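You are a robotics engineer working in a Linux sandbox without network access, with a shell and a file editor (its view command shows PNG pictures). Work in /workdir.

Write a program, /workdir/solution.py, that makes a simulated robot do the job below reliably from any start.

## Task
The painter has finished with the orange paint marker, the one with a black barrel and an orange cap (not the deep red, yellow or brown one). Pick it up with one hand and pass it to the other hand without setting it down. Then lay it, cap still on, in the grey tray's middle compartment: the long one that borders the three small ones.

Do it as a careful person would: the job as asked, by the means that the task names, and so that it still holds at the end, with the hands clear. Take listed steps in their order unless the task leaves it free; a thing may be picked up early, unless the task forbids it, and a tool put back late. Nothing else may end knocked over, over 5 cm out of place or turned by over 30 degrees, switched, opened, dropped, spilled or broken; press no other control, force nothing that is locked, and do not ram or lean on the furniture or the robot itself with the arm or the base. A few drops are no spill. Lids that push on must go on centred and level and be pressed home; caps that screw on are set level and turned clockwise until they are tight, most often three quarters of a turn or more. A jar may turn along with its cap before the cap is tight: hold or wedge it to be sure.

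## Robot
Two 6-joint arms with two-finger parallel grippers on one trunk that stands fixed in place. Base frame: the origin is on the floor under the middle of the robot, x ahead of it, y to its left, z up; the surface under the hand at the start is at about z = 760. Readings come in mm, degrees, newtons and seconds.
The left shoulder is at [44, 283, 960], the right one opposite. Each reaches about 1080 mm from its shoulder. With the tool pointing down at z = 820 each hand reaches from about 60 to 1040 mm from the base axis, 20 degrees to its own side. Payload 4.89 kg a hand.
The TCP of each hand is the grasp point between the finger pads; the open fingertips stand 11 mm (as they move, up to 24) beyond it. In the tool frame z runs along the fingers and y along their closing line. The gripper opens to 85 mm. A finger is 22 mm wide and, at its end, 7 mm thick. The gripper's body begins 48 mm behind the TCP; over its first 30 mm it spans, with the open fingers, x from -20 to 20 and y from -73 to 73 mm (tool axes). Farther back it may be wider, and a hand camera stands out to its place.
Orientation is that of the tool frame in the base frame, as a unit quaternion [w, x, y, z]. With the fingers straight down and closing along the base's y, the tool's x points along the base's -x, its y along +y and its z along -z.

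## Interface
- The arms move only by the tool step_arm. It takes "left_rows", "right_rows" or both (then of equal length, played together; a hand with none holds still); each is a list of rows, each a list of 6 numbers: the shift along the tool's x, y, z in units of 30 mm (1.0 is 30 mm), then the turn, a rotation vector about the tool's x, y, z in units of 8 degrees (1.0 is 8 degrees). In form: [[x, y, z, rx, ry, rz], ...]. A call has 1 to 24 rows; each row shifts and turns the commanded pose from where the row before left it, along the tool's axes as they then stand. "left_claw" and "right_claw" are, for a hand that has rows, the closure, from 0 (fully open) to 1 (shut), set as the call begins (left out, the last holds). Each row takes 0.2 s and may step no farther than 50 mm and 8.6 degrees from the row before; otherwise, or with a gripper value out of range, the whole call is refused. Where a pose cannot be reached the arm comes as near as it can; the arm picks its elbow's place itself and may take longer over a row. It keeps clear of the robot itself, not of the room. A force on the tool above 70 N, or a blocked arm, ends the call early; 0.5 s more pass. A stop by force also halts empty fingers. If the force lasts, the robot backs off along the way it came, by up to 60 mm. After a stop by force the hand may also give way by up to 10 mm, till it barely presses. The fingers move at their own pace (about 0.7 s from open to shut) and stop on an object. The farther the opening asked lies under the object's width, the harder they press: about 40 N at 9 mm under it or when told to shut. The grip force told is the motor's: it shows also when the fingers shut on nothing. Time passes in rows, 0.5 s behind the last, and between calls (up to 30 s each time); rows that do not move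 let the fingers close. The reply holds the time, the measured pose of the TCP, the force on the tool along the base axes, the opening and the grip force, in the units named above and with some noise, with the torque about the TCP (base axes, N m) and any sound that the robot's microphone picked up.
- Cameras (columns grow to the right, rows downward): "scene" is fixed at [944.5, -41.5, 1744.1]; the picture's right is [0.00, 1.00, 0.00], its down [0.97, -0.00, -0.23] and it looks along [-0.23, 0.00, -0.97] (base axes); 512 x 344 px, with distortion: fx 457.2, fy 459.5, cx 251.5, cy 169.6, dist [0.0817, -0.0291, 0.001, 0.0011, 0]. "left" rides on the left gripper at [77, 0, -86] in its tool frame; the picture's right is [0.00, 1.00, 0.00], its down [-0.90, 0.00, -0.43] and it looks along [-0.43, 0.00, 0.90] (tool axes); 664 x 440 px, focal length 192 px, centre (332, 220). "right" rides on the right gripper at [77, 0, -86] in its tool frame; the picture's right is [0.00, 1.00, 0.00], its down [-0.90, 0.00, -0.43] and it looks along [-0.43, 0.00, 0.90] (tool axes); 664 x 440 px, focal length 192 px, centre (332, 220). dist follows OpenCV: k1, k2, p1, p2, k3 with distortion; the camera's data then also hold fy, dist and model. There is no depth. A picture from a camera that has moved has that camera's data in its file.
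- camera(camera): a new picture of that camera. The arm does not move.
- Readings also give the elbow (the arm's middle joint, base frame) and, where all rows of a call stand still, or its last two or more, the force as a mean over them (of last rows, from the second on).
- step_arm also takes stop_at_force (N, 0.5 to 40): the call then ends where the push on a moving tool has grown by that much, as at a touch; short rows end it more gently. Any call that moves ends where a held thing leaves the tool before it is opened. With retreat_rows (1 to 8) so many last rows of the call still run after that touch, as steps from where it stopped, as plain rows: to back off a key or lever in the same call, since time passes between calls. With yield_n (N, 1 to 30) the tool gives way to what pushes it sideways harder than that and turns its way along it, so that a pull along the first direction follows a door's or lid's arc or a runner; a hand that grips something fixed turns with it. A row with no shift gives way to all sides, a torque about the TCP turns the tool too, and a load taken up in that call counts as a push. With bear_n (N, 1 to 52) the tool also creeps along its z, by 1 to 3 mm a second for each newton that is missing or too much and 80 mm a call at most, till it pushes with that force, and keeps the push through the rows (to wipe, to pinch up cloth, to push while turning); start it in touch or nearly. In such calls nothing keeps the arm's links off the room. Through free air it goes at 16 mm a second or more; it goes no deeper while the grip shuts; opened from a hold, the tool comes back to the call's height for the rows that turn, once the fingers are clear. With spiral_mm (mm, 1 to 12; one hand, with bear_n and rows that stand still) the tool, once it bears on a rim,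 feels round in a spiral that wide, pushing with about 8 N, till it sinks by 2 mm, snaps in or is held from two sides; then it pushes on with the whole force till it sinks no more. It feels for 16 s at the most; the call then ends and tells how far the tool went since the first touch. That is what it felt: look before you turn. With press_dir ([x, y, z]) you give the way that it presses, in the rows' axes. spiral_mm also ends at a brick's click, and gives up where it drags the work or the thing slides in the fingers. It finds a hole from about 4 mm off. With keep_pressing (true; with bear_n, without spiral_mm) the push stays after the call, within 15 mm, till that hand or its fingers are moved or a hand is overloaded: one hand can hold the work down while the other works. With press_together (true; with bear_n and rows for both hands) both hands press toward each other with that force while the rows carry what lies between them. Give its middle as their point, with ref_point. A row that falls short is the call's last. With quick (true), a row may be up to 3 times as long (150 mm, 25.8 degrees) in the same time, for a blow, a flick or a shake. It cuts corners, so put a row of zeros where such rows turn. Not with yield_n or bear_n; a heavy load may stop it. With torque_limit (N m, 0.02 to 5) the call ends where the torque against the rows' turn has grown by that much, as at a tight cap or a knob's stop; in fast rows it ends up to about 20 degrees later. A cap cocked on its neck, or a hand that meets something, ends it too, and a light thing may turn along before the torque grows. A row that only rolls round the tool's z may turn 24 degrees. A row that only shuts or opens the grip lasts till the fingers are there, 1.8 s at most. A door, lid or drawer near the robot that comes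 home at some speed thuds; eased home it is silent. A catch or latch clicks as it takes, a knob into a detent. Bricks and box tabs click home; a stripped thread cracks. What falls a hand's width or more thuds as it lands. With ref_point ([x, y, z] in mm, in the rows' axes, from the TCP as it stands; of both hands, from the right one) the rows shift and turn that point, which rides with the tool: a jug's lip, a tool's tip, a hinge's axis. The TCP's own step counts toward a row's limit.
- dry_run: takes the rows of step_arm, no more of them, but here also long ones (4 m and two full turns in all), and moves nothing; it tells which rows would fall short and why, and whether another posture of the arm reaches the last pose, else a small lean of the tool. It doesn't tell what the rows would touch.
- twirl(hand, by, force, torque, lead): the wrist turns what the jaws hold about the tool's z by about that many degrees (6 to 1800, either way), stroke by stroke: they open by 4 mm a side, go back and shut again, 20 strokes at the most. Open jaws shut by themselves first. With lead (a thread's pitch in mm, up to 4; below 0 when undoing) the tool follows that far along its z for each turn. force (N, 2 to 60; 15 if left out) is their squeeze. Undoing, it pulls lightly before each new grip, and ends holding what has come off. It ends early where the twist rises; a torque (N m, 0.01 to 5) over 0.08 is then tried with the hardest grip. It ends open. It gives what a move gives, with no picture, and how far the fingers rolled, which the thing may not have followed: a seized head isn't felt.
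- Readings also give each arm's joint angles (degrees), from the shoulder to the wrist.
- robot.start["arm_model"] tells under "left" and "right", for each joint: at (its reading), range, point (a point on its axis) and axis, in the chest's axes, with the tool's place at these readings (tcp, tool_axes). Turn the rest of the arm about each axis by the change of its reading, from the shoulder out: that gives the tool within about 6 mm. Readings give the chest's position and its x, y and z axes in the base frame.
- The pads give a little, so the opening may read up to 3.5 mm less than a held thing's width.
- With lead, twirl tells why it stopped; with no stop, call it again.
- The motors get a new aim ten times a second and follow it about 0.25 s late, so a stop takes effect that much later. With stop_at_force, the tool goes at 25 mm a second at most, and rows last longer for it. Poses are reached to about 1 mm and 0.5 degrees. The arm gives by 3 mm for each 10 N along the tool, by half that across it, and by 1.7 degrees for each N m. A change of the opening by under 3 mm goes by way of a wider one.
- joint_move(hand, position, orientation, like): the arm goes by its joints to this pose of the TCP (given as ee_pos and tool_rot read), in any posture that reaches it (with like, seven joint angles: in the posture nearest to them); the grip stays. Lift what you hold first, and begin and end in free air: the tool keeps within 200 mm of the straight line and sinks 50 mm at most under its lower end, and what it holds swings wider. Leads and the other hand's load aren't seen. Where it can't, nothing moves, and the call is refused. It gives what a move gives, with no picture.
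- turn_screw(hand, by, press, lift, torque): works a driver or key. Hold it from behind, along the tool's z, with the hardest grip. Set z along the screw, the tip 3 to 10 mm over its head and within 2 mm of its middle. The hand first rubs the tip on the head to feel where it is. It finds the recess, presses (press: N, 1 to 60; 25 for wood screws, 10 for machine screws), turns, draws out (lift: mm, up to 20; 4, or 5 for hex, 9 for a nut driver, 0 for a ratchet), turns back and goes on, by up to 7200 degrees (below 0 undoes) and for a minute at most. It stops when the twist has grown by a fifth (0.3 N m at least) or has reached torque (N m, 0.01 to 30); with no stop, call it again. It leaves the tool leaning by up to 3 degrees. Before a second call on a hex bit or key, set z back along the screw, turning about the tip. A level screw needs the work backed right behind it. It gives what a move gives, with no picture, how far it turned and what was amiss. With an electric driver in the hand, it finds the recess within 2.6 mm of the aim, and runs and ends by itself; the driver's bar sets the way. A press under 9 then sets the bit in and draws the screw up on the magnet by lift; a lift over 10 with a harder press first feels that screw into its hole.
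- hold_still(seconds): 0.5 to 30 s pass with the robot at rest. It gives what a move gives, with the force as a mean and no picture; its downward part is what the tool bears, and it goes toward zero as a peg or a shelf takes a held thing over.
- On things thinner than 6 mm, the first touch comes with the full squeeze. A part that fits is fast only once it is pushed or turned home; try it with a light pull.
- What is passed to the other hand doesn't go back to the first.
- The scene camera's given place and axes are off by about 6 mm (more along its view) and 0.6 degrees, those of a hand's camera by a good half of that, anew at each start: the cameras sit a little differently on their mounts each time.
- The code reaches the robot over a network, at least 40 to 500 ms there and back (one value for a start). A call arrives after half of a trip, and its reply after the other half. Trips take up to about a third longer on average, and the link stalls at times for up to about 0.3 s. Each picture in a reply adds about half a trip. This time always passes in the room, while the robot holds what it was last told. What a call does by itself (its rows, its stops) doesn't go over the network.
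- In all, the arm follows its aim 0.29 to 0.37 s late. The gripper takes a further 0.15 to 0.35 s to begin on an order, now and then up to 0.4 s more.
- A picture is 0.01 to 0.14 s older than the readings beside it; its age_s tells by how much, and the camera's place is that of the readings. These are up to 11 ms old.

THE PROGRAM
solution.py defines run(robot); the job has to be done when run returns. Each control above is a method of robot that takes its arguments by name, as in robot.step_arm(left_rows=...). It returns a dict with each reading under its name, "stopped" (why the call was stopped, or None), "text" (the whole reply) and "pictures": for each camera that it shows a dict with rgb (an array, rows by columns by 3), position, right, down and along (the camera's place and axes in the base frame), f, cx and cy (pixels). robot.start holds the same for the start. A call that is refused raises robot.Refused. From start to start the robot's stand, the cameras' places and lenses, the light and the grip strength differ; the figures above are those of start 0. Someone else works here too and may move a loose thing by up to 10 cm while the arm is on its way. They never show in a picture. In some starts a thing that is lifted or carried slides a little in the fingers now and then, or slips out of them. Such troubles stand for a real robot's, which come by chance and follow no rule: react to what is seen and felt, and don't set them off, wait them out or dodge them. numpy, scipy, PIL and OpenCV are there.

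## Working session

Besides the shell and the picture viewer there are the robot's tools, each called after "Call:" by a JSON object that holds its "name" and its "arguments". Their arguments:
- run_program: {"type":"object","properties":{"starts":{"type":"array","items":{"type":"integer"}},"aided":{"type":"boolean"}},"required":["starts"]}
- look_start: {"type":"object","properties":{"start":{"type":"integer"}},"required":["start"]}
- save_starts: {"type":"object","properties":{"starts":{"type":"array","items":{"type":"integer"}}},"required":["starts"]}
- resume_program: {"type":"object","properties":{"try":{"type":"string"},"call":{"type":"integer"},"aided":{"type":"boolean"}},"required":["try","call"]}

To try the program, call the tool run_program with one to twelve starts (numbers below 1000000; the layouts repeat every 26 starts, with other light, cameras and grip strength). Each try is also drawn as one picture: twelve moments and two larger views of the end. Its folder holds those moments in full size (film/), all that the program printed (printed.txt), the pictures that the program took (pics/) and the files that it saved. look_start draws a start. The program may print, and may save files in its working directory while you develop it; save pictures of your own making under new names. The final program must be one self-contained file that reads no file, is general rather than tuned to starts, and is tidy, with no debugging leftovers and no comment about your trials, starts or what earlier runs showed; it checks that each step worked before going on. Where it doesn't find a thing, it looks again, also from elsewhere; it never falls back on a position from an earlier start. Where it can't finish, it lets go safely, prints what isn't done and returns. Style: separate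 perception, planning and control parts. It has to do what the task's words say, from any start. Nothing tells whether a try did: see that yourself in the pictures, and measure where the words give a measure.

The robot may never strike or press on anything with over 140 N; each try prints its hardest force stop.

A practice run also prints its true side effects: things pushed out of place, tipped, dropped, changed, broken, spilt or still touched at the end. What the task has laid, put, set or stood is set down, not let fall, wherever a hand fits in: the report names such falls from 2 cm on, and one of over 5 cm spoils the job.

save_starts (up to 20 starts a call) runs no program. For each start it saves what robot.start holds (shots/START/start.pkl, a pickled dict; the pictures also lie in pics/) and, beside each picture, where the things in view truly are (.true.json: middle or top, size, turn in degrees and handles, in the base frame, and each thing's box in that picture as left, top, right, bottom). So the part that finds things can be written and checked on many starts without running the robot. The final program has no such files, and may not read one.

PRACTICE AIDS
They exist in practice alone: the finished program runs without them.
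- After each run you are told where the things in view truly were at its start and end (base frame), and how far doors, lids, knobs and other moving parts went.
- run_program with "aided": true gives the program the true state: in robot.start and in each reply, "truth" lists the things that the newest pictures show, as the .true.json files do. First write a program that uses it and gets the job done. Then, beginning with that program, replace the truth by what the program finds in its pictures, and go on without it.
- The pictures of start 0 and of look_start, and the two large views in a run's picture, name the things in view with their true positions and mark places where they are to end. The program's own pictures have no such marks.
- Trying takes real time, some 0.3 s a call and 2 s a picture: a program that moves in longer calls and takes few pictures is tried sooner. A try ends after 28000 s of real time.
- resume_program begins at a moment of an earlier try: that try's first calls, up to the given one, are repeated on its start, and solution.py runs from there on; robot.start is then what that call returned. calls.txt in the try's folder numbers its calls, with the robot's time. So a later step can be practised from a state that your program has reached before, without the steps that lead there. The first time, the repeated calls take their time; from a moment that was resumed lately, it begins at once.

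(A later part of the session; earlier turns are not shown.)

Call:
{"name": "run_program", "arguments": {"starts": [1,2,11,12,13,14,15,16,17,18,19,20], "aided": true}}

```text
start 1: the program ran to its end; ended at 93 s after 58 calls; force stops 0; side effects: none; picture: runs/013_start1/film.png
truly, at the start (base frame, mm): orange paint marker middle [798.0, 106.0, 767.0], turned -123.0 degrees; tray top [860.0, -144.0, 764.0], turned 0.0 degrees; white paint marker middle [708.0, 349.0, 768.0], turned -155.0 degrees; plum paint marker middle [694.0, 362.0, 767.0], turned -125.0 degrees; pink marker cap middle [728.0, 261.0, 768.0], turned 147.0 degrees; stained backing sheet middle [726.0, 330.0, 760.0]; white marker cap middle [725.0, 394.0, 769.0], turned -155.0 degrees; plum marker cap middle [713.0, 407.0, 769.0], turned -126.0 degrees; flower painting middle [768.0, 334.0, 762.0]; drawing pencil middle [520.0, -200.0, 764.0], turned -90.0 degrees; pink paint marker middle [756.0, 211.0, 766.0], turned -110.0 degrees; ruler middle [450.0, -200.0, 761.0], turned -90.0 degrees; title card middle [625.0, -275.0, 762.0]; yellow marker cap middle [820.0, 196.0, 767.0], turned -123.0 degrees; eraser middle [650.0, -170.0, 766.0], turned -164.0 degrees; dark blue paint marker middle [781.0, 449.0, 767.0], turned -37.0 degrees
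truly, at the end (base frame, mm): orange paint marker middle [843.0, -141.0, 771.0], turned -90.0 degrees; tray top [860.0, -144.0, 764.0], turned 0.0 degrees; drawing pencil middle [520.0, -200.0, 764.0], turned -90.0 degrees; ruler middle [450.0, -200.0, 761.0], turned -90.0 degrees; title card middle [625.0, -275.0, 762.0]; ink pad middle [660.0, -425.0, 768.0], turned -90.0 degrees; eraser middle [650.0, -170.0, 766.0], turned -164.0 degrees; stained backing sheet middle [726.0, 330.0, 760.0]; pink marker cap middle [728.0, 261.0, 768.0], turned 147.0 degrees; flower painting middle [768.0, 334.0, 762.0]; pink paint marker middle [756.0, 211.0, 766.0], turned -110.0 degrees; daisy sketch card middle [640.0, -85.0, 762.0]; paper test strip middle [712.0, 119.0, 761.0]; wooden stamp middle [785.0, -465.0, 791.0], turned -10.0 degrees; yellow paint marker middle [793.0, 156.0, 767.0], turned -123.0 degrees; orange marker cap middle [795.0, -141.0, 771.0], turned -90.0 degrees
truly, parts that move: desk lamp switch slides from 0 (shut) to 2 (open) mm: -0 at the start, -0 to -0 on the way, -0 at the end
Done: the orange marker lies in the tray's middle compartment.
calls 58 pics 17 cpu 4 clock 93.1

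start 2: the program ran to its end; ended at 105 s after 59 calls; force stops 0; side effects: none; picture: runs/013_start2/film.png
truly, at the start (base frame, mm): orange paint marker middle [848.0, 156.0, 767.0], turned -123.0 degrees; tray top [910.0, -94.0, 764.0], turned 0.0 degrees; plum paint marker middle [744.0, 412.0, 767.0], turned -125.0 degrees; pink marker cap middle [778.0, 311.0, 768.0], turned 147.0 degrees; white paint marker middle [758.0, 399.0, 768.0], turned -155.0 degrees; ruler middle [500.0, -150.0, 761.0], turned -90.0 degrees; drawing pencil middle [570.0, -150.0, 764.0], turned -90.0 degrees; stained backing sheet middle [776.0, 380.0, 760.0]; pink paint marker middle [806.0, 261.0, 766.0], turned -110.0 degrees; white marker cap middle [775.0, 444.0, 769.0], turned -155.0 degrees; plum marker cap middle [763.0, 457.0, 769.0], turned -126.0 degrees; paper test strip middle [762.0, 169.0, 761.0]; flower painting middle [818.0, 384.0, 762.0]; title card middle [675.0, -225.0, 762.0]; yellow paint marker middle [843.0, 206.0, 767.0], turned -123.0 degrees; eraser middle [700.0, -120.0, 766.0], turned -164.0 degrees
truly, at the end (base frame, mm): orange paint marker middle [893.0, -90.0, 771.0], turned -90.0 degrees; tray top [910.0, -94.0, 764.0], turned 0.0 degrees; ruler middle [500.0, -150.0, 761.0], turned -90.0 degrees; ink pad middle [710.0, -375.0, 768.0], turned -90.0 degrees; drawing pencil middle [570.0, -150.0, 764.0], turned -90.0 degrees; title card middle [675.0, -225.0, 762.0]; plum paint marker middle [744.0, 412.0, 767.0], turned -125.0 degrees; white paint marker middle [758.0, 399.0, 768.0], turned -155.0 degrees; pink marker cap middle [778.0, 311.0, 768.0], turned 147.0 degrees; stained backing sheet middle [776.0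, 380.0, 760.0]; eraser middle [700.0, -120.0, 766.0], turned -164.0 degrees; plum marker cap middle [763.0, 457.0, 769.0], turned -126.0 degrees; white marker cap middle [775.0, 444.0, 769.0], turned -155.0 degrees; paper test strip middle [762.0, 169.0, 761.0]; pink paint marker middle [806.0, 261.0, 766.0], turned -110.0 degrees; flower painting middle [818.0, 384.0, 762.0]
truly, parts that move: desk lamp switch slides from 0 (shut) to 2 (open) mm: -0 at the start, -0 to -0 on the way, -0 at the end
Done: the orange marker lies in the tray's middle compartment.
calls 59 pics 17 cpu 4 clock 105.2

start 11: the program ran to its end; ended at 105 s after 59 calls; force stops 0; side effects: none; picture: runs/013_start11/film.png
truly, at the start (base frame, mm): orange paint marker middle [798.0, 106.0, 767.0], turned -123.0 degrees; tray top [860.0, -144.0, 764.0], turned 0.0 degrees; title card middle [625.0, -275.0, 762.0]; ink pad middle [660.0, -425.0, 768.0], turned -90.0 degrees; drawing pencil middle [520.0, -200.0, 764.0], turned -90.0 degrees; eraser middle [650.0, -170.0, 766.0], turned -164.0 degrees; ruler middle [450.0, -200.0, 761.0], turned -90.0 degrees; pink marker cap middle [728.0, 261.0, 768.0], turned 147.0 degrees; white paint marker middle [708.0, 349.0, 768.0], turned -155.0 degrees; pink paint marker middle [756.0, 211.0, 766.0], turned -110.0 degrees; plum paint marker middle [694.0, 362.0, 767.0], turned -125.0 degrees; paper test strip middle [712.0, 119.0, 761.0]; stained backing sheet middle [726.0, 330.0, 760.0]; wooden stamp middle [785.0, -465.0, 791.0], turned -10.0 degrees; yellow paint marker middle [793.0, 156.0, 767.0], turned -123.0 degrees; flower painting middle [768.0, 334.0, 762.0]
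truly, at the end (base frame, mm): orange paint marker middle [842.0, -140.0, 771.0], turned -90.0 degrees; tray top [860.0, -144.0, 764.0], turned 0.0 degrees; drawing pencil middle [520.0, -200.0, 764.0], turned -90.0 degrees; title card middle [625.0, -275.0, 762.0]; ruler middle [450.0, -200.0, 761.0], turned -90.0 degrees; ink pad middle [660.0, -425.0, 768.0], turned -90.0 degrees; plum paint marker middle [694.0, 362.0, 767.0], turned -125.0 degrees; white paint marker middle [708.0, 349.0, 768.0], turned -155.0 degrees; eraser middle [650.0, -170.0, 766.0], turned -164.0 degrees; plum marker cap middle [713.0, 407.0, 769.0], turned -126.0 degrees; stained backing sheet middle [726.0, 330.0, 760.0]; pink marker cap middle [728.0, 261.0, 768.0], turned 147.0 degrees; white marker cap middle [725.0, 394.0, 769.0], turned -155.0 degrees; flower painting middle [768.0, 334.0, 762.0]; dark blue marker cap middle [742.0, 478.0, 767.0], turned -37.0 degrees; pink paint marker middle [756.0, 211.0, 766.0], turned -110.0 degrees
truly, parts that move: desk lamp switch slides from 0 (shut) to 2 (open) mm: -0 at the start, -0 to -0 on the way, -0 at the end
Done: the orange marker lies in the tray's middle compartment.
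calls 59 pics 17 cpu 4 clock 104.7

start 12: the program ran to its end; ended at 97 s after 58 calls; force stops 0; side effects: none; picture: runs/013_start12/film.png
truly, at the start (base frame, mm): orange paint marker middle [848.0, 156.0, 767.0], turned -123.0 degrees; tray top [910.0, -94.0, 764.0], turned 0.0 degrees; title card middle [675.0, -225.0, 762.0]; pink marker cap middle [778.0, 311.0, 768.0], turned 147.0 degrees; paper test strip middle [762.0, 169.0, 761.0]; ink pad middle [710.0, -375.0, 768.0], turned -90.0 degrees; pink paint marker middle [806.0, 261.0, 766.0], turned -110.0 degrees; plum paint marker middle [744.0, 412.0, 767.0], turned -125.0 degrees; white paint marker middle [758.0, 399.0, 768.0], turned -155.0 degrees; drawing pencil middle [570.0, -150.0, 764.0], turned -90.0 degrees; eraser middle [700.0, -120.0, 766.0], turned -164.0 degrees; stained backing sheet middle [776.0, 380.0, 760.0]; ruler middle [500.0, -150.0, 761.0], turned -90.0 degrees; yellow paint marker middle [843.0, 206.0, 767.0], turned -123.0 degrees; white marker cap middle [775.0, 444.0, 769.0], turned -155.0 degrees; flower painting middle [818.0, 384.0, 762.0]
truly, at the end (base frame, mm): orange paint marker middle [892.0, -96.0, 771.0], turned -90.0 degrees; tray top [910.0, -94.0, 764.0], turned 0.0 degrees; ruler middle [500.0, -150.0, 761.0], turned -90.0 degrees; ink pad middle [710.0, -375.0, 768.0], turned -90.0 degrees; drawing pencil middle [570.0, -150.0, 764.0], turned -90.0 degrees; title card middle [675.0, -225.0, 762.0]; plum paint marker middle [744.0, 412.0, 767.0], turned -125.0 degrees; white paint marker middle [758.0, 399.0, 768.0], turned -155.0 degrees; pink marker cap middle [778.0, 311.0, 768.0], turned 147.0 degrees; stained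 backing sheet middle [776.0, 380.0, 760.0]; eraser middle [700.0, -120.0, 766.0], turned -164.0 degrees; plum marker cap middle [763.0, 457.0, 769.0], turned -126.0 degrees; white marker cap middle [775.0, 444.0, 769.0], turned -155.0 degrees; paper test strip middle [762.0, 169.0, 761.0]; pink paint marker middle [806.0, 261.0, 766.0], turned -110.0 degrees; flower painting middle [818.0, 384.0, 762.0]
truly, parts that move: desk lamp switch slides from 0 (shut) to 2 (open) mm: -0 at the start, -0 to -0 on the way, -0 at the end
Done: the orange marker lies in the tray's middle compartment.
calls 58 pics 17 cpu 4 clock 96.6

start 13: the program ran to its end; ended at 95 s after 58 calls; force stops 0; side effects: none; picture: runs/013_start13/film.png
truly, at the start (base frame, mm): orange paint marker middle [898.0, 106.0, 767.0], turned -123.0 degrees; tray top [960.0, -144.0, 764.0], turned 0.0 degrees; drawing pencil middle [620.0, -200.0, 764.0], turned -90.0 degrees; ruler middle [550.0, -200.0, 761.0], turned -90.0 degrees; title card middle [725.0, -275.0, 762.0]; eraser middle [750.0, -170.0, 766.0], turned -164.0 degrees; daisy sketch card middle [740.0, -85.0, 762.0]; plum paint marker middle [794.0, 362.0, 767.0], turned -125.0 degrees; white paint marker middle [808.0, 349.0, 768.0], turned -155.0 degrees; pink marker cap middle [828.0, 261.0, 768.0], turned 147.0 degrees; stained backing sheet middle [826.0, 330.0, 760.0]; ink pad middle [760.0, -425.0, 768.0], turned -90.0 degrees; plum marker cap middle [813.0, 407.0, 769.0], turned -126.0 degrees; white marker cap middle [825.0, 394.0, 769.0], turned -155.0 degrees; pink paint marker middle [856.0, 211.0, 766.0], turned -110.0 degrees; paper test strip middle [812.0, 119.0, 761.0]
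truly, at the end (base frame, mm): orange paint marker middle [944.0, -143.0, 771.0], turned -90.0 degrees; tray top [961.0, -144.0, 764.0], turned 0.0 degrees; ruler middle [550.0, -200.0, 761.0], turned -90.0 degrees; drawing pencil middle [620.0, -200.0, 764.0], turned -90.0 degrees; title card middle [725.0, -275.0, 762.0]; ink pad middle [760.0, -425.0, 768.0], turned -90.0 degrees; plum paint marker middle [794.0, 362.0, 767.0], turned -125.0 degrees; eraser middle [750.0, -170.0, 766.0], turned -164.0 degrees; white paint marker middle [808.0, 349.0, 768.0], turned -155.0 degrees; plum marker cap middle [813.0, 407.0, 769.0], turned -126.0 degrees; stained backing sheet middle [826.0, 330.0, 760.0]; pink marker cap middle [828.0, 261.0, 768.0], turned 147.0 degrees; white marker cap middle [825.0, 394.0, 769.0], turned -155.0 degrees; daisy sketch card middle [740.0, -85.0, 762.0]; flower painting middle [868.0, 334.0, 762.0]; pink paint marker middle [856.0, 211.0, 766.0], turned -110.0 degrees
truly, parts that move: desk lamp switch slides from 0 (shut) to 2 (open) mm: -0 at the start, -0 to -0 on the way, -0 at the end
Done: the orange marker lies in the tray's middle compartment.
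calls 58 pics 17 cpu 4 clock 95.0

start 14: the program ran to its end; ended at 93 s after 59 calls; force stops 0; side effects: none; picture: runs/013_start14/film.png
truly, at the start (base frame, mm): orange paint marker middle [848.0, 106.0, 767.0], turned -123.0 degrees; tray top [910.0, -144.0, 764.0], turned 0.0 degrees; title card middle [675.0, -275.0, 762.0]; ink pad middle [710.0, -425.0, 768.0], turned -90.0 degrees; drawing pencil middle [570.0, -200.0, 764.0], turned -90.0 degrees; ruler middle [500.0, -200.0, 761.0], turned -90.0 degrees; paper test strip middle [762.0, 119.0, 761.0]; pink marker cap middle [778.0, 261.0, 768.0], turned 147.0 degrees; eraser middle [700.0, -170.0, 766.0], turned -164.0 degrees; pink paint marker middle [806.0, 211.0, 766.0], turned -110.0 degrees; white paint marker middle [758.0, 349.0, 768.0], turned -155.0 degrees; plum paint marker middle [744.0, 362.0, 767.0], turned -125.0 degrees; wooden stamp middle [835.0, -465.0, 791.0], turned -10.0 degrees; yellow paint marker middle [843.0, 156.0, 767.0], turned -123.0 degrees; stained backing sheet middle [776.0, 330.0, 760.0]; red paint marker middle [875.0, 175.0, 767.0], turned -126.0 degrees
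truly, at the end (base frame, mm): orange paint marker middle [893.0, -143.0, 771.0], turned -90.0 degrees; tray top [910.0, -145.0, 764.0], turned 0.0 degrees; ruler middle [500.0, -200.0, 761.0], turned -90.0 degrees; drawing pencil middle [570.0, -200.0, 764.0], turned -90.0 degrees; title card middle [675.0, -275.0, 762.0]; ink pad middle [710.0, -425.0, 768.0], turned -90.0 degrees; plum paint marker middle [744.0, 362.0, 767.0], turned -125.0 degrees; white paint marker middle [758.0, 349.0, 768.0], turned -155.0 degrees; eraser middle [700.0, -170.0, 766.0], turned -164.0 degrees; plum marker cap middle [763.0, 407.0, 769.0], turned -126.0 degrees; stained backing sheet middle [776.0, 330.0, 760.0]; pink marker cap middle [778.0, 261.0, 768.0], turned 147.0 degrees; white marker cap middle [775.0, 394.0, 769.0], turned -155.0 degrees; daisy sketch card middle [690.0, -85.0, 762.0]; flower painting middle [818.0, 334.0, 762.0]; dark blue marker cap middle [792.0, 478.0, 767.0], turned -37.0 degrees
truly, parts that move: desk lamp switch slides from 0 (shut) to 2 (open) mm: -0 at the start, -0 to -0 on the way, -0 at the end
Done: the orange marker lies in the tray's middle compartment.
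calls 59 pics 17 cpu 4 clock 93.4

start 15: the program ran to its end; ended at 97 s after 59 calls; force stops 0; side effects: none; picture: runs/013_start15/film.png
truly, at the start (base frame, mm): orange paint marker middle [898.0, 156.0, 767.0], turned -123.0 degrees; tray top [960.0, -94.0, 764.0], turned 0.0 degrees; ink pad middle [760.0, -375.0, 768.0], turned -90.0 degrees; title card middle [725.0, -225.0, 762.0]; wooden stamp middle [885.0, -415.0, 791.0], turned -10.0 degrees; drawing pencil middle [620.0, -150.0, 764.0], turned -90.0 degrees; eraser middle [750.0, -120.0, 766.0], turned -164.0 degrees; plum paint marker middle [794.0, 412.0, 767.0], turned -125.0 degrees; pink marker cap middle [828.0, 311.0, 768.0], turned 147.0 degrees; white paint marker middle [808.0, 399.0, 768.0], turned -155.0 degrees; stained backing sheet middle [826.0, 380.0, 760.0]; ruler middle [550.0, -150.0, 761.0], turned -90.0 degrees; pink paint marker middle [856.0, 261.0, 766.0], turned -110.0 degrees; white marker cap middle [825.0, 444.0, 769.0], turned -155.0 degrees; plum marker cap middle [813.0, 457.0, 769.0], turned -126.0 degrees; paper test strip middle [812.0, 169.0, 761.0]
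truly, at the end (base frame, mm): orange paint marker middle [942.0, -95.0, 771.0], turned -90.0 degrees; tray top [960.0, -94.0, 764.0], turned 0.0 degrees; ruler middle [550.0, -150.0, 761.0], turned -90.0 degrees; drawing pencil middle [620.0, -150.0, 764.0], turned -90.0 degrees; ink pad middle [760.0, -375.0, 768.0], turned -90.0 degrees; title card middle [725.0, -225.0, 762.0]; plum paint marker middle [794.0, 412.0, 767.0], turned -125.0 degrees; white paint marker middle [808.0, 399.0, 768.0], turned -155.0 degrees; pink marker cap middle [828.0, 311.0, 768.0], turned 147.0 degrees; eraser middle [750.0, -120.0, 766.0], turned -164.0 degrees; stained backing sheet middle [826.0, 380.0, 760.0]; plum marker cap middle [813.0, 457.0, 769.0], turned -126.0 degrees; white marker cap middle [825.0, 444.0, 769.0], turned -155.0 degrees; paper test strip middle [812.0, 169.0, 761.0]; pink paint marker middle [856.0, 261.0, 766.0], turned -110.0 degrees; flower painting middle [868.0, 384.0, 762.0]
truly, parts that move: desk lamp switch slides from 0 (shut) to 2 (open) mm: -0 at the start, -0 to -0 on the way, -0 at the end
Done: the orange marker lies in the tray's middle compartment.
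calls 59 pics 17 cpu 4 clock 96.5

start 16: the program ran to its end; ended at 99 s after 59 calls; force stops 0; side effects: none; picture: runs/013_start16/film.png
truly, at the start (base frame, mm): orange paint marker middle [798.0, 106.0, 767.0], turned -123.0 degrees; tray top [860.0, -144.0, 764.0], turned 0.0 degrees; pink marker cap middle [728.0, 261.0, 768.0], turned 147.0 degrees; pink paint marker middle [756.0, 211.0, 766.0], turned -110.0 degrees; white paint marker middle [708.0, 349.0, 768.0], turned -155.0 degrees; paper test strip middle [712.0, 119.0, 761.0]; yellow paint marker middle [793.0, 156.0, 767.0], turned -123.0 degrees; stained backing sheet middle [726.0, 330.0, 760.0]; plum paint marker middle [694.0, 362.0, 767.0], turned -125.0 degrees; yellow marker cap middle [820.0, 196.0, 767.0], turned -123.0 degrees; red paint marker middle [825.0, 175.0, 767.0], turned -126.0 degrees; flower painting middle [768.0, 334.0, 762.0]; drawing pencil middle [520.0, -200.0, 764.0], turned -90.0 degrees; orange marker cap middle [824.0, 147.0, 767.0], turned -123.0 degrees; ruler middle [450.0, -200.0, 761.0], turned -90.0 degrees; red marker cap middle [852.0, 215.0, 767.0], turned -126.0 degrees
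truly, at the end (base frame, mm): orange paint marker middle [843.0, -141.0, 771.0], turned -90.0 degrees; tray top [860.0, -143.0, 764.0], turned 0.0 degrees; drawing pencil middle [520.0, -200.0, 764.0], turned -90.0 degrees; ruler middle [450.0, -200.0, 761.0], turned -90.0 degrees; title card middle [625.0, -275.0, 762.0]; ink pad middle [660.0, -425.0, 768.0], turned -90.0 degrees; plum paint marker middle [694.0, 362.0, 767.0], turned -125.0 degrees; white paint marker middle [708.0, 349.0, 768.0], turned -155.0 degrees; eraser middle [650.0, -170.0, 766.0], turned -164.0 degrees; plum marker cap middle [713.0, 407.0, 769.0], turned -126.0 degrees; stained backing sheet middle [726.0, 330.0, 760.0]; pink marker cap middle [728.0, 261.0, 768.0], turned 147.0 degrees; white marker cap middle [725.0, 394.0, 769.0], turned -155.0 degrees; flower painting middle [768.0, 334.0, 762.0]; dark blue marker cap middle [742.0, 478.0, 767.0], turned -37.0 degrees; pink paint marker middle [756.0, 211.0, 766.0], turned -110.0 degrees
truly, parts that move: desk lamp switch slides from 0 (shut) to 2 (open) mm: -0 at the start, -0 to -0 on the way, -0 at the end
Done: the orange marker lies in the tray's middle compartment.
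calls 59 pics 17 cpu 4 clock 98.8

start 17: the program ran to its end; ended at 97 s after 59 calls; force stops 0; side effects: none; picture: runs/013_start17/film.png
truly, at the start (base frame, mm): orange paint marker middle [848.0, 156.0, 767.0], turned -123.0 degrees; tray top [910.0, -94.0, 764.0], turned 0.0 degrees; ruler middle [500.0, -150.0, 761.0], turned -90.0 degrees; drawing pencil middle [570.0, -150.0, 764.0], turned -90.0 degrees; plum paint marker middle [744.0, 412.0, 767.0], turned -125.0 degrees; white paint marker middle [758.0, 399.0, 768.0], turned -155.0 degrees; pink marker cap middle [778.0, 311.0, 768.0], turned 147.0 degrees; title card middle [675.0, -225.0, 762.0]; stained backing sheet middle [776.0, 380.0, 760.0]; paper test strip middle [762.0, 169.0, 761.0]; pink paint marker middle [806.0, 261.0, 766.0], turned -110.0 degrees; plum marker cap middle [763.0, 457.0, 769.0], turned -126.0 degrees; white marker cap middle [775.0, 444.0, 769.0], turned -155.0 degrees; eraser middle [700.0, -120.0, 766.0], turned -164.0 degrees; flower painting middle [818.0, 384.0, 762.0]; ink pad middle [710.0, -375.0, 768.0], turned -90.0 degrees
truly, at the end (base frame, mm): orange paint marker middle [892.0, -94.0, 771.0], turned -88.0 degrees; tray top [910.0, -96.0, 764.0], turned 0.0 degrees; ruler middle [500.0, -150.0, 761.0], turned -90.0 degrees; ink pad middle [710.0, -375.0, 768.0], turned -90.0 degrees; drawing pencil middle [570.0, -150.0, 764.0], turned -90.0 degrees; title card middle [675.0, -225.0, 762.0]; plum paint marker middle [744.0, 412.0, 767.0], turned -125.0 degrees; white paint marker middle [758.0, 399.0, 768.0], turned -155.0 degrees; pink marker cap middle [778.0, 311.0, 768.0], turned 147.0 degrees; stained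 backing sheet middle [776.0, 380.0, 760.0]; eraser middle [700.0, -120.0, 766.0], turned -164.0 degrees; plum marker cap middle [763.0, 457.0, 769.0], turned -126.0 degrees; white marker cap middle [775.0, 444.0, 769.0], turned -155.0 degrees; paper test strip middle [762.0, 169.0, 761.0]; pink paint marker middle [806.0, 261.0, 766.0], turned -110.0 degrees; flower painting middle [818.0, 384.0, 762.0]
truly, parts that move: desk lamp switch slides from 0 (shut) to 2 (open) mm: -0 at the start, -0 to -0 on the way, -0 at the end
Done: the orange marker lies in the tray's middle compartment.
calls 59 pics 17 cpu 4 clock 97.4

start 18: the program ran to its end; ended at 102 s after 59 calls; force stops 0; side effects: none; picture: runs/013_start18/film.png
truly, at the start (base frame, mm): orange paint marker middle [898.0, 106.0, 767.0], turned -123.0 degrees; tray top [960.0, -144.0, 764.0], turned 0.0 degrees; ink pad middle [760.0, -425.0, 768.0], turned -90.0 degrees; title card middle [725.0, -275.0, 762.0]; drawing pencil middle [620.0, -200.0, 764.0], turned -90.0 degrees; wooden stamp middle [885.0, -465.0, 791.0], turned -10.0 degrees; eraser middle [750.0, -170.0, 766.0], turned -164.0 degrees; ruler middle [550.0, -200.0, 761.0], turned -90.0 degrees; paper test strip middle [812.0, 119.0, 761.0]; pink marker cap middle [828.0, 261.0, 768.0], turned 147.0 degrees; plum paint marker middle [794.0, 362.0, 767.0], turned -125.0 degrees; pink paint marker middle [856.0, 211.0, 766.0], turned -110.0 degrees; white paint marker middle [808.0, 349.0, 768.0], turned -155.0 degrees; stained backing sheet middle [826.0, 330.0, 760.0]; yellow paint marker middle [893.0, 156.0, 767.0], turned -123.0 degrees; daisy sketch card middle [740.0, -85.0, 762.0]
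truly, at the end (base frame, mm): orange paint marker middle [944.0, -141.0, 771.0], turned -90.0 degrees; tray top [960.0, -144.0, 764.0], turned 0.0 degrees; ruler middle [550.0, -200.0, 761.0], turned -90.0 degrees; drawing pencil middle [620.0, -200.0, 764.0], turned -90.0 degrees; title card middle [725.0, -275.0, 762.0]; ink pad middle [760.0, -425.0, 768.0], turned -90.0 degrees; plum paint marker middle [794.0, 362.0, 767.0], turned -125.0 degrees; eraser middle [750.0, -170.0, 766.0], turned -164.0 degrees; white paint marker middle [808.0, 349.0, 768.0], turned -155.0 degrees; plum marker cap middle [813.0, 407.0, 769.0], turned -126.0 degrees; stained backing sheet middle [826.0, 330.0, 760.0]; pink marker cap middle [828.0, 261.0, 768.0], turned 147.0 degrees; white marker cap middle [825.0, 394.0, 769.0], turned -155.0 degrees; daisy sketch card middle [740.0, -85.0, 762.0]; flower painting middle [868.0, 334.0, 762.0]; dark blue marker cap middle [842.0, 478.0, 767.0], turned -37.0 degrees
truly, parts that move: desk lamp switch slides from 0 (shut) to 2 (open) mm: -0 at the start, -0 to -0 on the way, -0 at the end
Done: the orange marker lies in the tray's middle compartment.
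calls 59 pics 17 cpu 4 clock 101.7

start 19: the program ran to its end; ended at 98 s after 61 calls; force stops 0; side effects: none; picture: runs/013_start19/film.png
truly, at the start (base frame, mm): orange paint marker middle [848.0, 106.0, 767.0], turned -123.0 degrees; tray top [910.0, -144.0, 764.0], turned 0.0 degrees; plum paint marker middle [744.0, 363.0, 767.0], turned -125.0 degrees; white paint marker middle [758.0, 349.0, 768.0], turned -155.0 degrees; pink marker cap middle [778.0, 261.0, 768.0], turned 147.0 degrees; ink pad middle [710.0, -425.0, 768.0], turned -90.0 degrees; title card middle [675.0, -275.0, 762.0]; stained backing sheet middle [776.0, 330.0, 760.0]; white marker cap middle [775.0, 394.0, 769.0], turned -155.0 degrees; plum marker cap middle [763.0, 407.0, 769.0], turned -126.0 degrees; pink paint marker middle [806.0, 211.0, 766.0], turned -110.0 degrees; flower painting middle [818.0, 334.0, 762.0]; drawing pencil middle [570.0, -200.0, 764.0], turned -90.0 degrees; paper test strip middle [762.0, 119.0, 761.0]; eraser middle [700.0, -170.0, 766.0], turned -164.0 degrees; wooden stamp middle [835.0, -465.0, 791.0], turned -10.0 degrees
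truly, at the end (base frame, mm): orange paint marker middle [894.0, -142.0, 771.0], turned -90.0 degrees; tray top [910.0, -144.0, 764.0], turned 0.0 degrees; ruler middle [500.0, -200.0, 761.0], turned -90.0 degrees; drawing pencil middle [570.0, -200.0, 764.0], turned -90.0 degrees; title card middle [675.0, -275.0, 762.0]; ink pad middle [710.0, -425.0, 768.0], turned -90.0 degrees; plum paint marker middle [744.0, 363.0, 767.0], turned -125.0 degrees; white paint marker middle [758.0, 349.0, 768.0], turned -155.0 degrees; eraser middle [700.0, -170.0, 766.0], turned -164.0 degrees; plum marker cap middle [763.0, 407.0, 769.0], turned -126.0 degrees; stained backing sheet middle [776.0, 330.0, 760.0]; pink marker cap middle [778.0, 261.0, 768.0], turned 147.0 degrees; white marker cap middle [775.0, 394.0, 769.0], turned -155.0 degrees; daisy sketch card middle [690.0, -85.0, 762.0]; flower painting middle [818.0, 334.0, 762.0]; dark blue marker cap middle [792.0, 478.0, 767.0], turned -37.0 degrees
truly, parts that move: desk lamp switch slides from 0 (shut) to 2 (open) mm: -0 at the start, -0 to -0 on the way, -0 at the end
Done: the orange marker lies in the tray's middle compartment.
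calls 61 pics 18 cpu 5 clock 98.1

start 20: the program ran to its end; ended at 95 s after 59 calls; force stops 0; side effects: none; picture: runs/013_start20/film.png
truly, at the start (base frame, mm): orange paint marker middle [898.0, 156.0, 767.0], turned -123.0 degrees; tray top [960.0, -94.0, 764.0], turned 0.0 degrees; drawing pencil middle [620.0, -150.0, 764.0], turned -90.0 degrees; title card middle [725.0, -225.0, 762.0]; ruler middle [550.0, -150.0, 761.0], turned -90.0 degrees; eraser middle [750.0, -120.0, 766.0], turned -164.0 degrees; paper test strip middle [812.0, 169.0, 761.0]; pink marker cap middle [828.0, 311.0, 768.0], turned 147.0 degrees; ink pad middle [760.0, -375.0, 768.0], turned -90.0 degrees; daisy sketch card middle [740.0, -35.0, 762.0]; pink paint marker middle [856.0, 261.0, 766.0], turned -110.0 degrees; white paint marker middle [808.0, 399.0, 768.0], turned -155.0 degrees; plum paint marker middle [794.0, 412.0, 767.0], turned -125.0 degrees; stained backing sheet middle [826.0, 380.0, 760.0]; yellow paint marker middle [893.0, 206.0, 767.0], turned -123.0 degrees; flower painting middle [868.0, 384.0, 762.0]
truly, at the end (base frame, mm): orange paint marker middle [944.0, -94.0, 771.0], turned -90.0 degrees; tray top [961.0, -95.0, 764.0], turned 0.0 degrees; ruler middle [550.0, -150.0, 761.0], turned -90.0 degrees; drawing pencil middle [620.0, -150.0, 764.0], turned -90.0 degrees; ink pad middle [760.0, -375.0, 768.0], turned -90.0 degrees; title card middle [725.0, -225.0, 762.0]; plum paint marker middle [794.0, 412.0, 767.0], turned -125.0 degrees; white paint marker middle [808.0, 399.0, 768.0], turned -155.0 degrees; eraser middle [750.0, -120.0, 766.0], turned -164.0 degrees; pink marker cap middle [828.0, 311.0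, 768.0], turned 147.0 degrees; stained backing sheet middle [826.0, 380.0, 760.0]; paper test strip middle [812.0, 169.0, 761.0]; pink paint marker middle [856.0, 261.0, 766.0], turned -110.0 degrees; flower painting middle [868.0, 384.0, 762.0]; daisy sketch card middle [740.0, -35.0, 762.0]; wooden stamp middle [885.0, -415.0, 791.0], turned -10.0 degrees
truly, parts that move: desk lamp switch slides from 0 (shut) to 2 (open) mm: -0 at the start, -0 to -0 on the way, -0 at the end
Done: the orange marker lies in the tray's middle compartment.
calls 59 pics 17 cpu 4 clock 95.4
```

```bash
cd /workdir; cat > dev/summ.py <<'EOF'
import sys,re,glob
for d in sorted(glob.glob('runs/%s_start*'%sys.argv[1]),key=lambda d:int(d.split('start')[1])):
    L=open(d+'/log.txt').read().split('\n'); o=[]
    for l in L:
        if 'MOVED' in l:
            ms=re.findall(r"\('([^']+)', \[([^\]]+)\], \[([^\]]+)\]\)",l)
            o+=['%s %s%s'%(l.split()[1],n[:10]+n[-3:],[round(float(y)-float(x)) for x,y in zip(a.split(','),b.split(','))]) for n,a,b in ms if not n.endswith('cap')]
        if l.startswith('<!'): o.append(l[:110])
    gs=[re.sub(r'[G()+]','',re.search(r'(left|right) G\([^)]*\)',l).group(0)[0]+re.search(r'G\([^)]*\)',l).group(0)).replace(' 1 ',' ').replace(' -1 ',' ') for l in L if 'TRUE' in l and ' G(' in l]
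    print(d.split('_')[1],gs,*o)
EOF
python dev/summ.py 013; grep -h "stopped in.*right" runs/013_start*/log.txt | cut -c1-110; grep -c "hold_still" runs/013_start*/log.txt
```

```text
start1 ['ls14.2 l4.0 d6.8', 'ls14.2 l4.0 d6.8', 'rs69.0 l23.6 d8.7', 'rs68.3 l23.6 d7.9'] #54 orange paiker[0, 3, -7]
start2 ['ls13.9 l0.3 d6.3', 'ls14.0 l0.3 d6.3', 'rs69.4 l23.6 d10.4', 'rs69.5 l23.8 d9.8'] #55 orange paiker[1, 2, -8]
start11 ['ls13.6 l0.2 d6.0', 'ls13.6 l0.2 d6.0', 'rs69.4 l24.7 d8.7', 'rs70.1 l24.9 d8.7'] #55 orange paiker[1, 3, -7]
start12 ['ls12.1 l0.9 d5.1', 'ls12.2 l0.9 d5.1', 'rs67.2 l23.3 d9.1', 'rs67.3 l24.9 d8.6'] #54 orange paiker[1, -2, -7]
start13 ['ls15.0 l-0.2 d6.6', 'ls15.1 l-0.2 d6.5', 'rs70.0 l24.5 d10.9', 'rs70.0 l23.6 d10.9'] #54 orange paiker[1, 2, -9]
start14 ['ls14.3 l-1.0 d4.9', 'ls14.4 l-1.0 d4.9', 'rs69.4 l23.5 d9.6', 'rs69.2 l24.3 d10.2'] #55 orange paiker[0, 2, -7]
start15 ['ls14.9 l1.8 d5.5', 'ls15.0 l1.8 d5.6', 'rs67.8 l24.6 d8.7', 'rs68.2 l23.6 d9.0'] #55 orange paiker[0, -2, -6]
start16 ['ls13.7 l-0.3 d6.5', 'ls13.8 l-0.3 d6.6', 'rs70.0 l24.8 d11.4', 'rs68.8 l23.2 d10.9'] #31 orange paiker[2, 0, 0] #55 orange paiker[1, 2, -8]
start17 ['ls14.0 l0.4 d5.8', 'ls14.1 l0.4 d5.8', 'rs69.1 l24.0 d9.2', 'rs68.8 l23.0 d9.6'] #55 orange paiker[1, 3, -7] #55 marker traray[0, -3, 0]
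start18 ['ls15.0 l-0.1 d5.5', 'ls15.1 l-0.1 d5.5', 'rs69.4 l23.7 d8.7', 'rs69.8 l23.8 d9.4'] #55 orange paiker[1, 3, -7]
start19 ['ls11.6 l2.8 d7.4', 'ls11.6 l2.8 d7.5', 'rs65.8 l24.3 d7.4', 'rs62.2 l23.5 d4.3'] #55 orange paiker[1, 3, -4]
start20 ['ls14.3 l0.2 d5.8', 'ls14.4 l0.2 d5.8', 'rs70.0 l24.7 d9.7', 'rs69.1 l24.4 d9.0'] #55 orange paiker[0, 2, -7] #55 marker traray[0, -2, 0]
  #52 step_arm right n10 t84.0 [827.7, -144.1, 790.5] w 33.6 12.1 F [0.2, -0.3, 1.2] j7 10 stopped in row 10 (
  #53 step_arm right n10 t94.6 [825.9, -143.9, 790.5] w 33.6 12.0 F [-1.2, -0.3, 1.3] j7 10 stopped in row 10 
  #52 step_arm right n10 t86.8 [879.2, -95.3, 790.5] w 33.6 12.0 F [0.3, -0.6, -0.3] j7 13 stopped in row 10 (
  #52 step_arm right n10 t85.2 [927.6, -144.7, 790.5] w 33.9 11.7 F [0.9, 0.4, 1.9] j7 9 stopped in row 10 (ri
  #53 step_arm right n10 t84.1 [878.7, -144.8, 790.7] w 33.8 12.2 F [1.1, 0.2, 0.6] j7 10 stopped in row 10 (r
  #53 step_arm right n10 t86.8 [927.6, -93.7, 790.6] w 33.4 11.8 F [0.4, -0.1, 1.2] j7 12 stopped in row 10 (r
  #53 step_arm right n10 t88.5 [828.8, -144.5, 790.6] w 33.6 12.0 F [-0.2, -0.5, 1.0] j7 11 stopped in row 10 
  #53 step_arm right n10 t87.7 [877.7, -96.3, 790.5] w 34.0 12.2 F [1.2, 0.3, 1.3] j7 13 stopped in row 9 (rig
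  #53 step_arm right n10 t91.4 [927.5, -144.1, 790.6] w 34.0 12.2 F [0.6, 0.2, 1.0] j7 9 stopped in row 10 (ri
  #53 step_arm right n10 t86.9 [884.0, -144.4, 791.5] w 33.4 11.7 F [0.3, -0.1, -0.6] j7 10 stopped in row 10 
  #53 step_arm right n10 t94.9 [877.5, -93.3, 790.5] w 33.6 12.1 F [0.7, 0.4, 0.8] j7 13 stopped in row 9 (rig
  #53 step_arm right n10 t85.7 [928.0, -96.1, 790.4] w 33.6 12.0 F [1.0, 0.4, 1.6] j7 13 stopped in row 10 (ri
runs/013_start1/log.txt:1
runs/013_start11/log.txt:1
runs/013_start12/log.txt:1
runs/013_start13/log.txt:1
runs/013_start14/log.txt:1
runs/013_start15/log.txt:1
runs/013_start16/log.txt:1
runs/013_start17/log.txt:1
runs/013_start18/log.txt:1
runs/013_start19/log.txt:1
runs/013_start2/log.txt:1
runs/013_start20/log.txt:1
```

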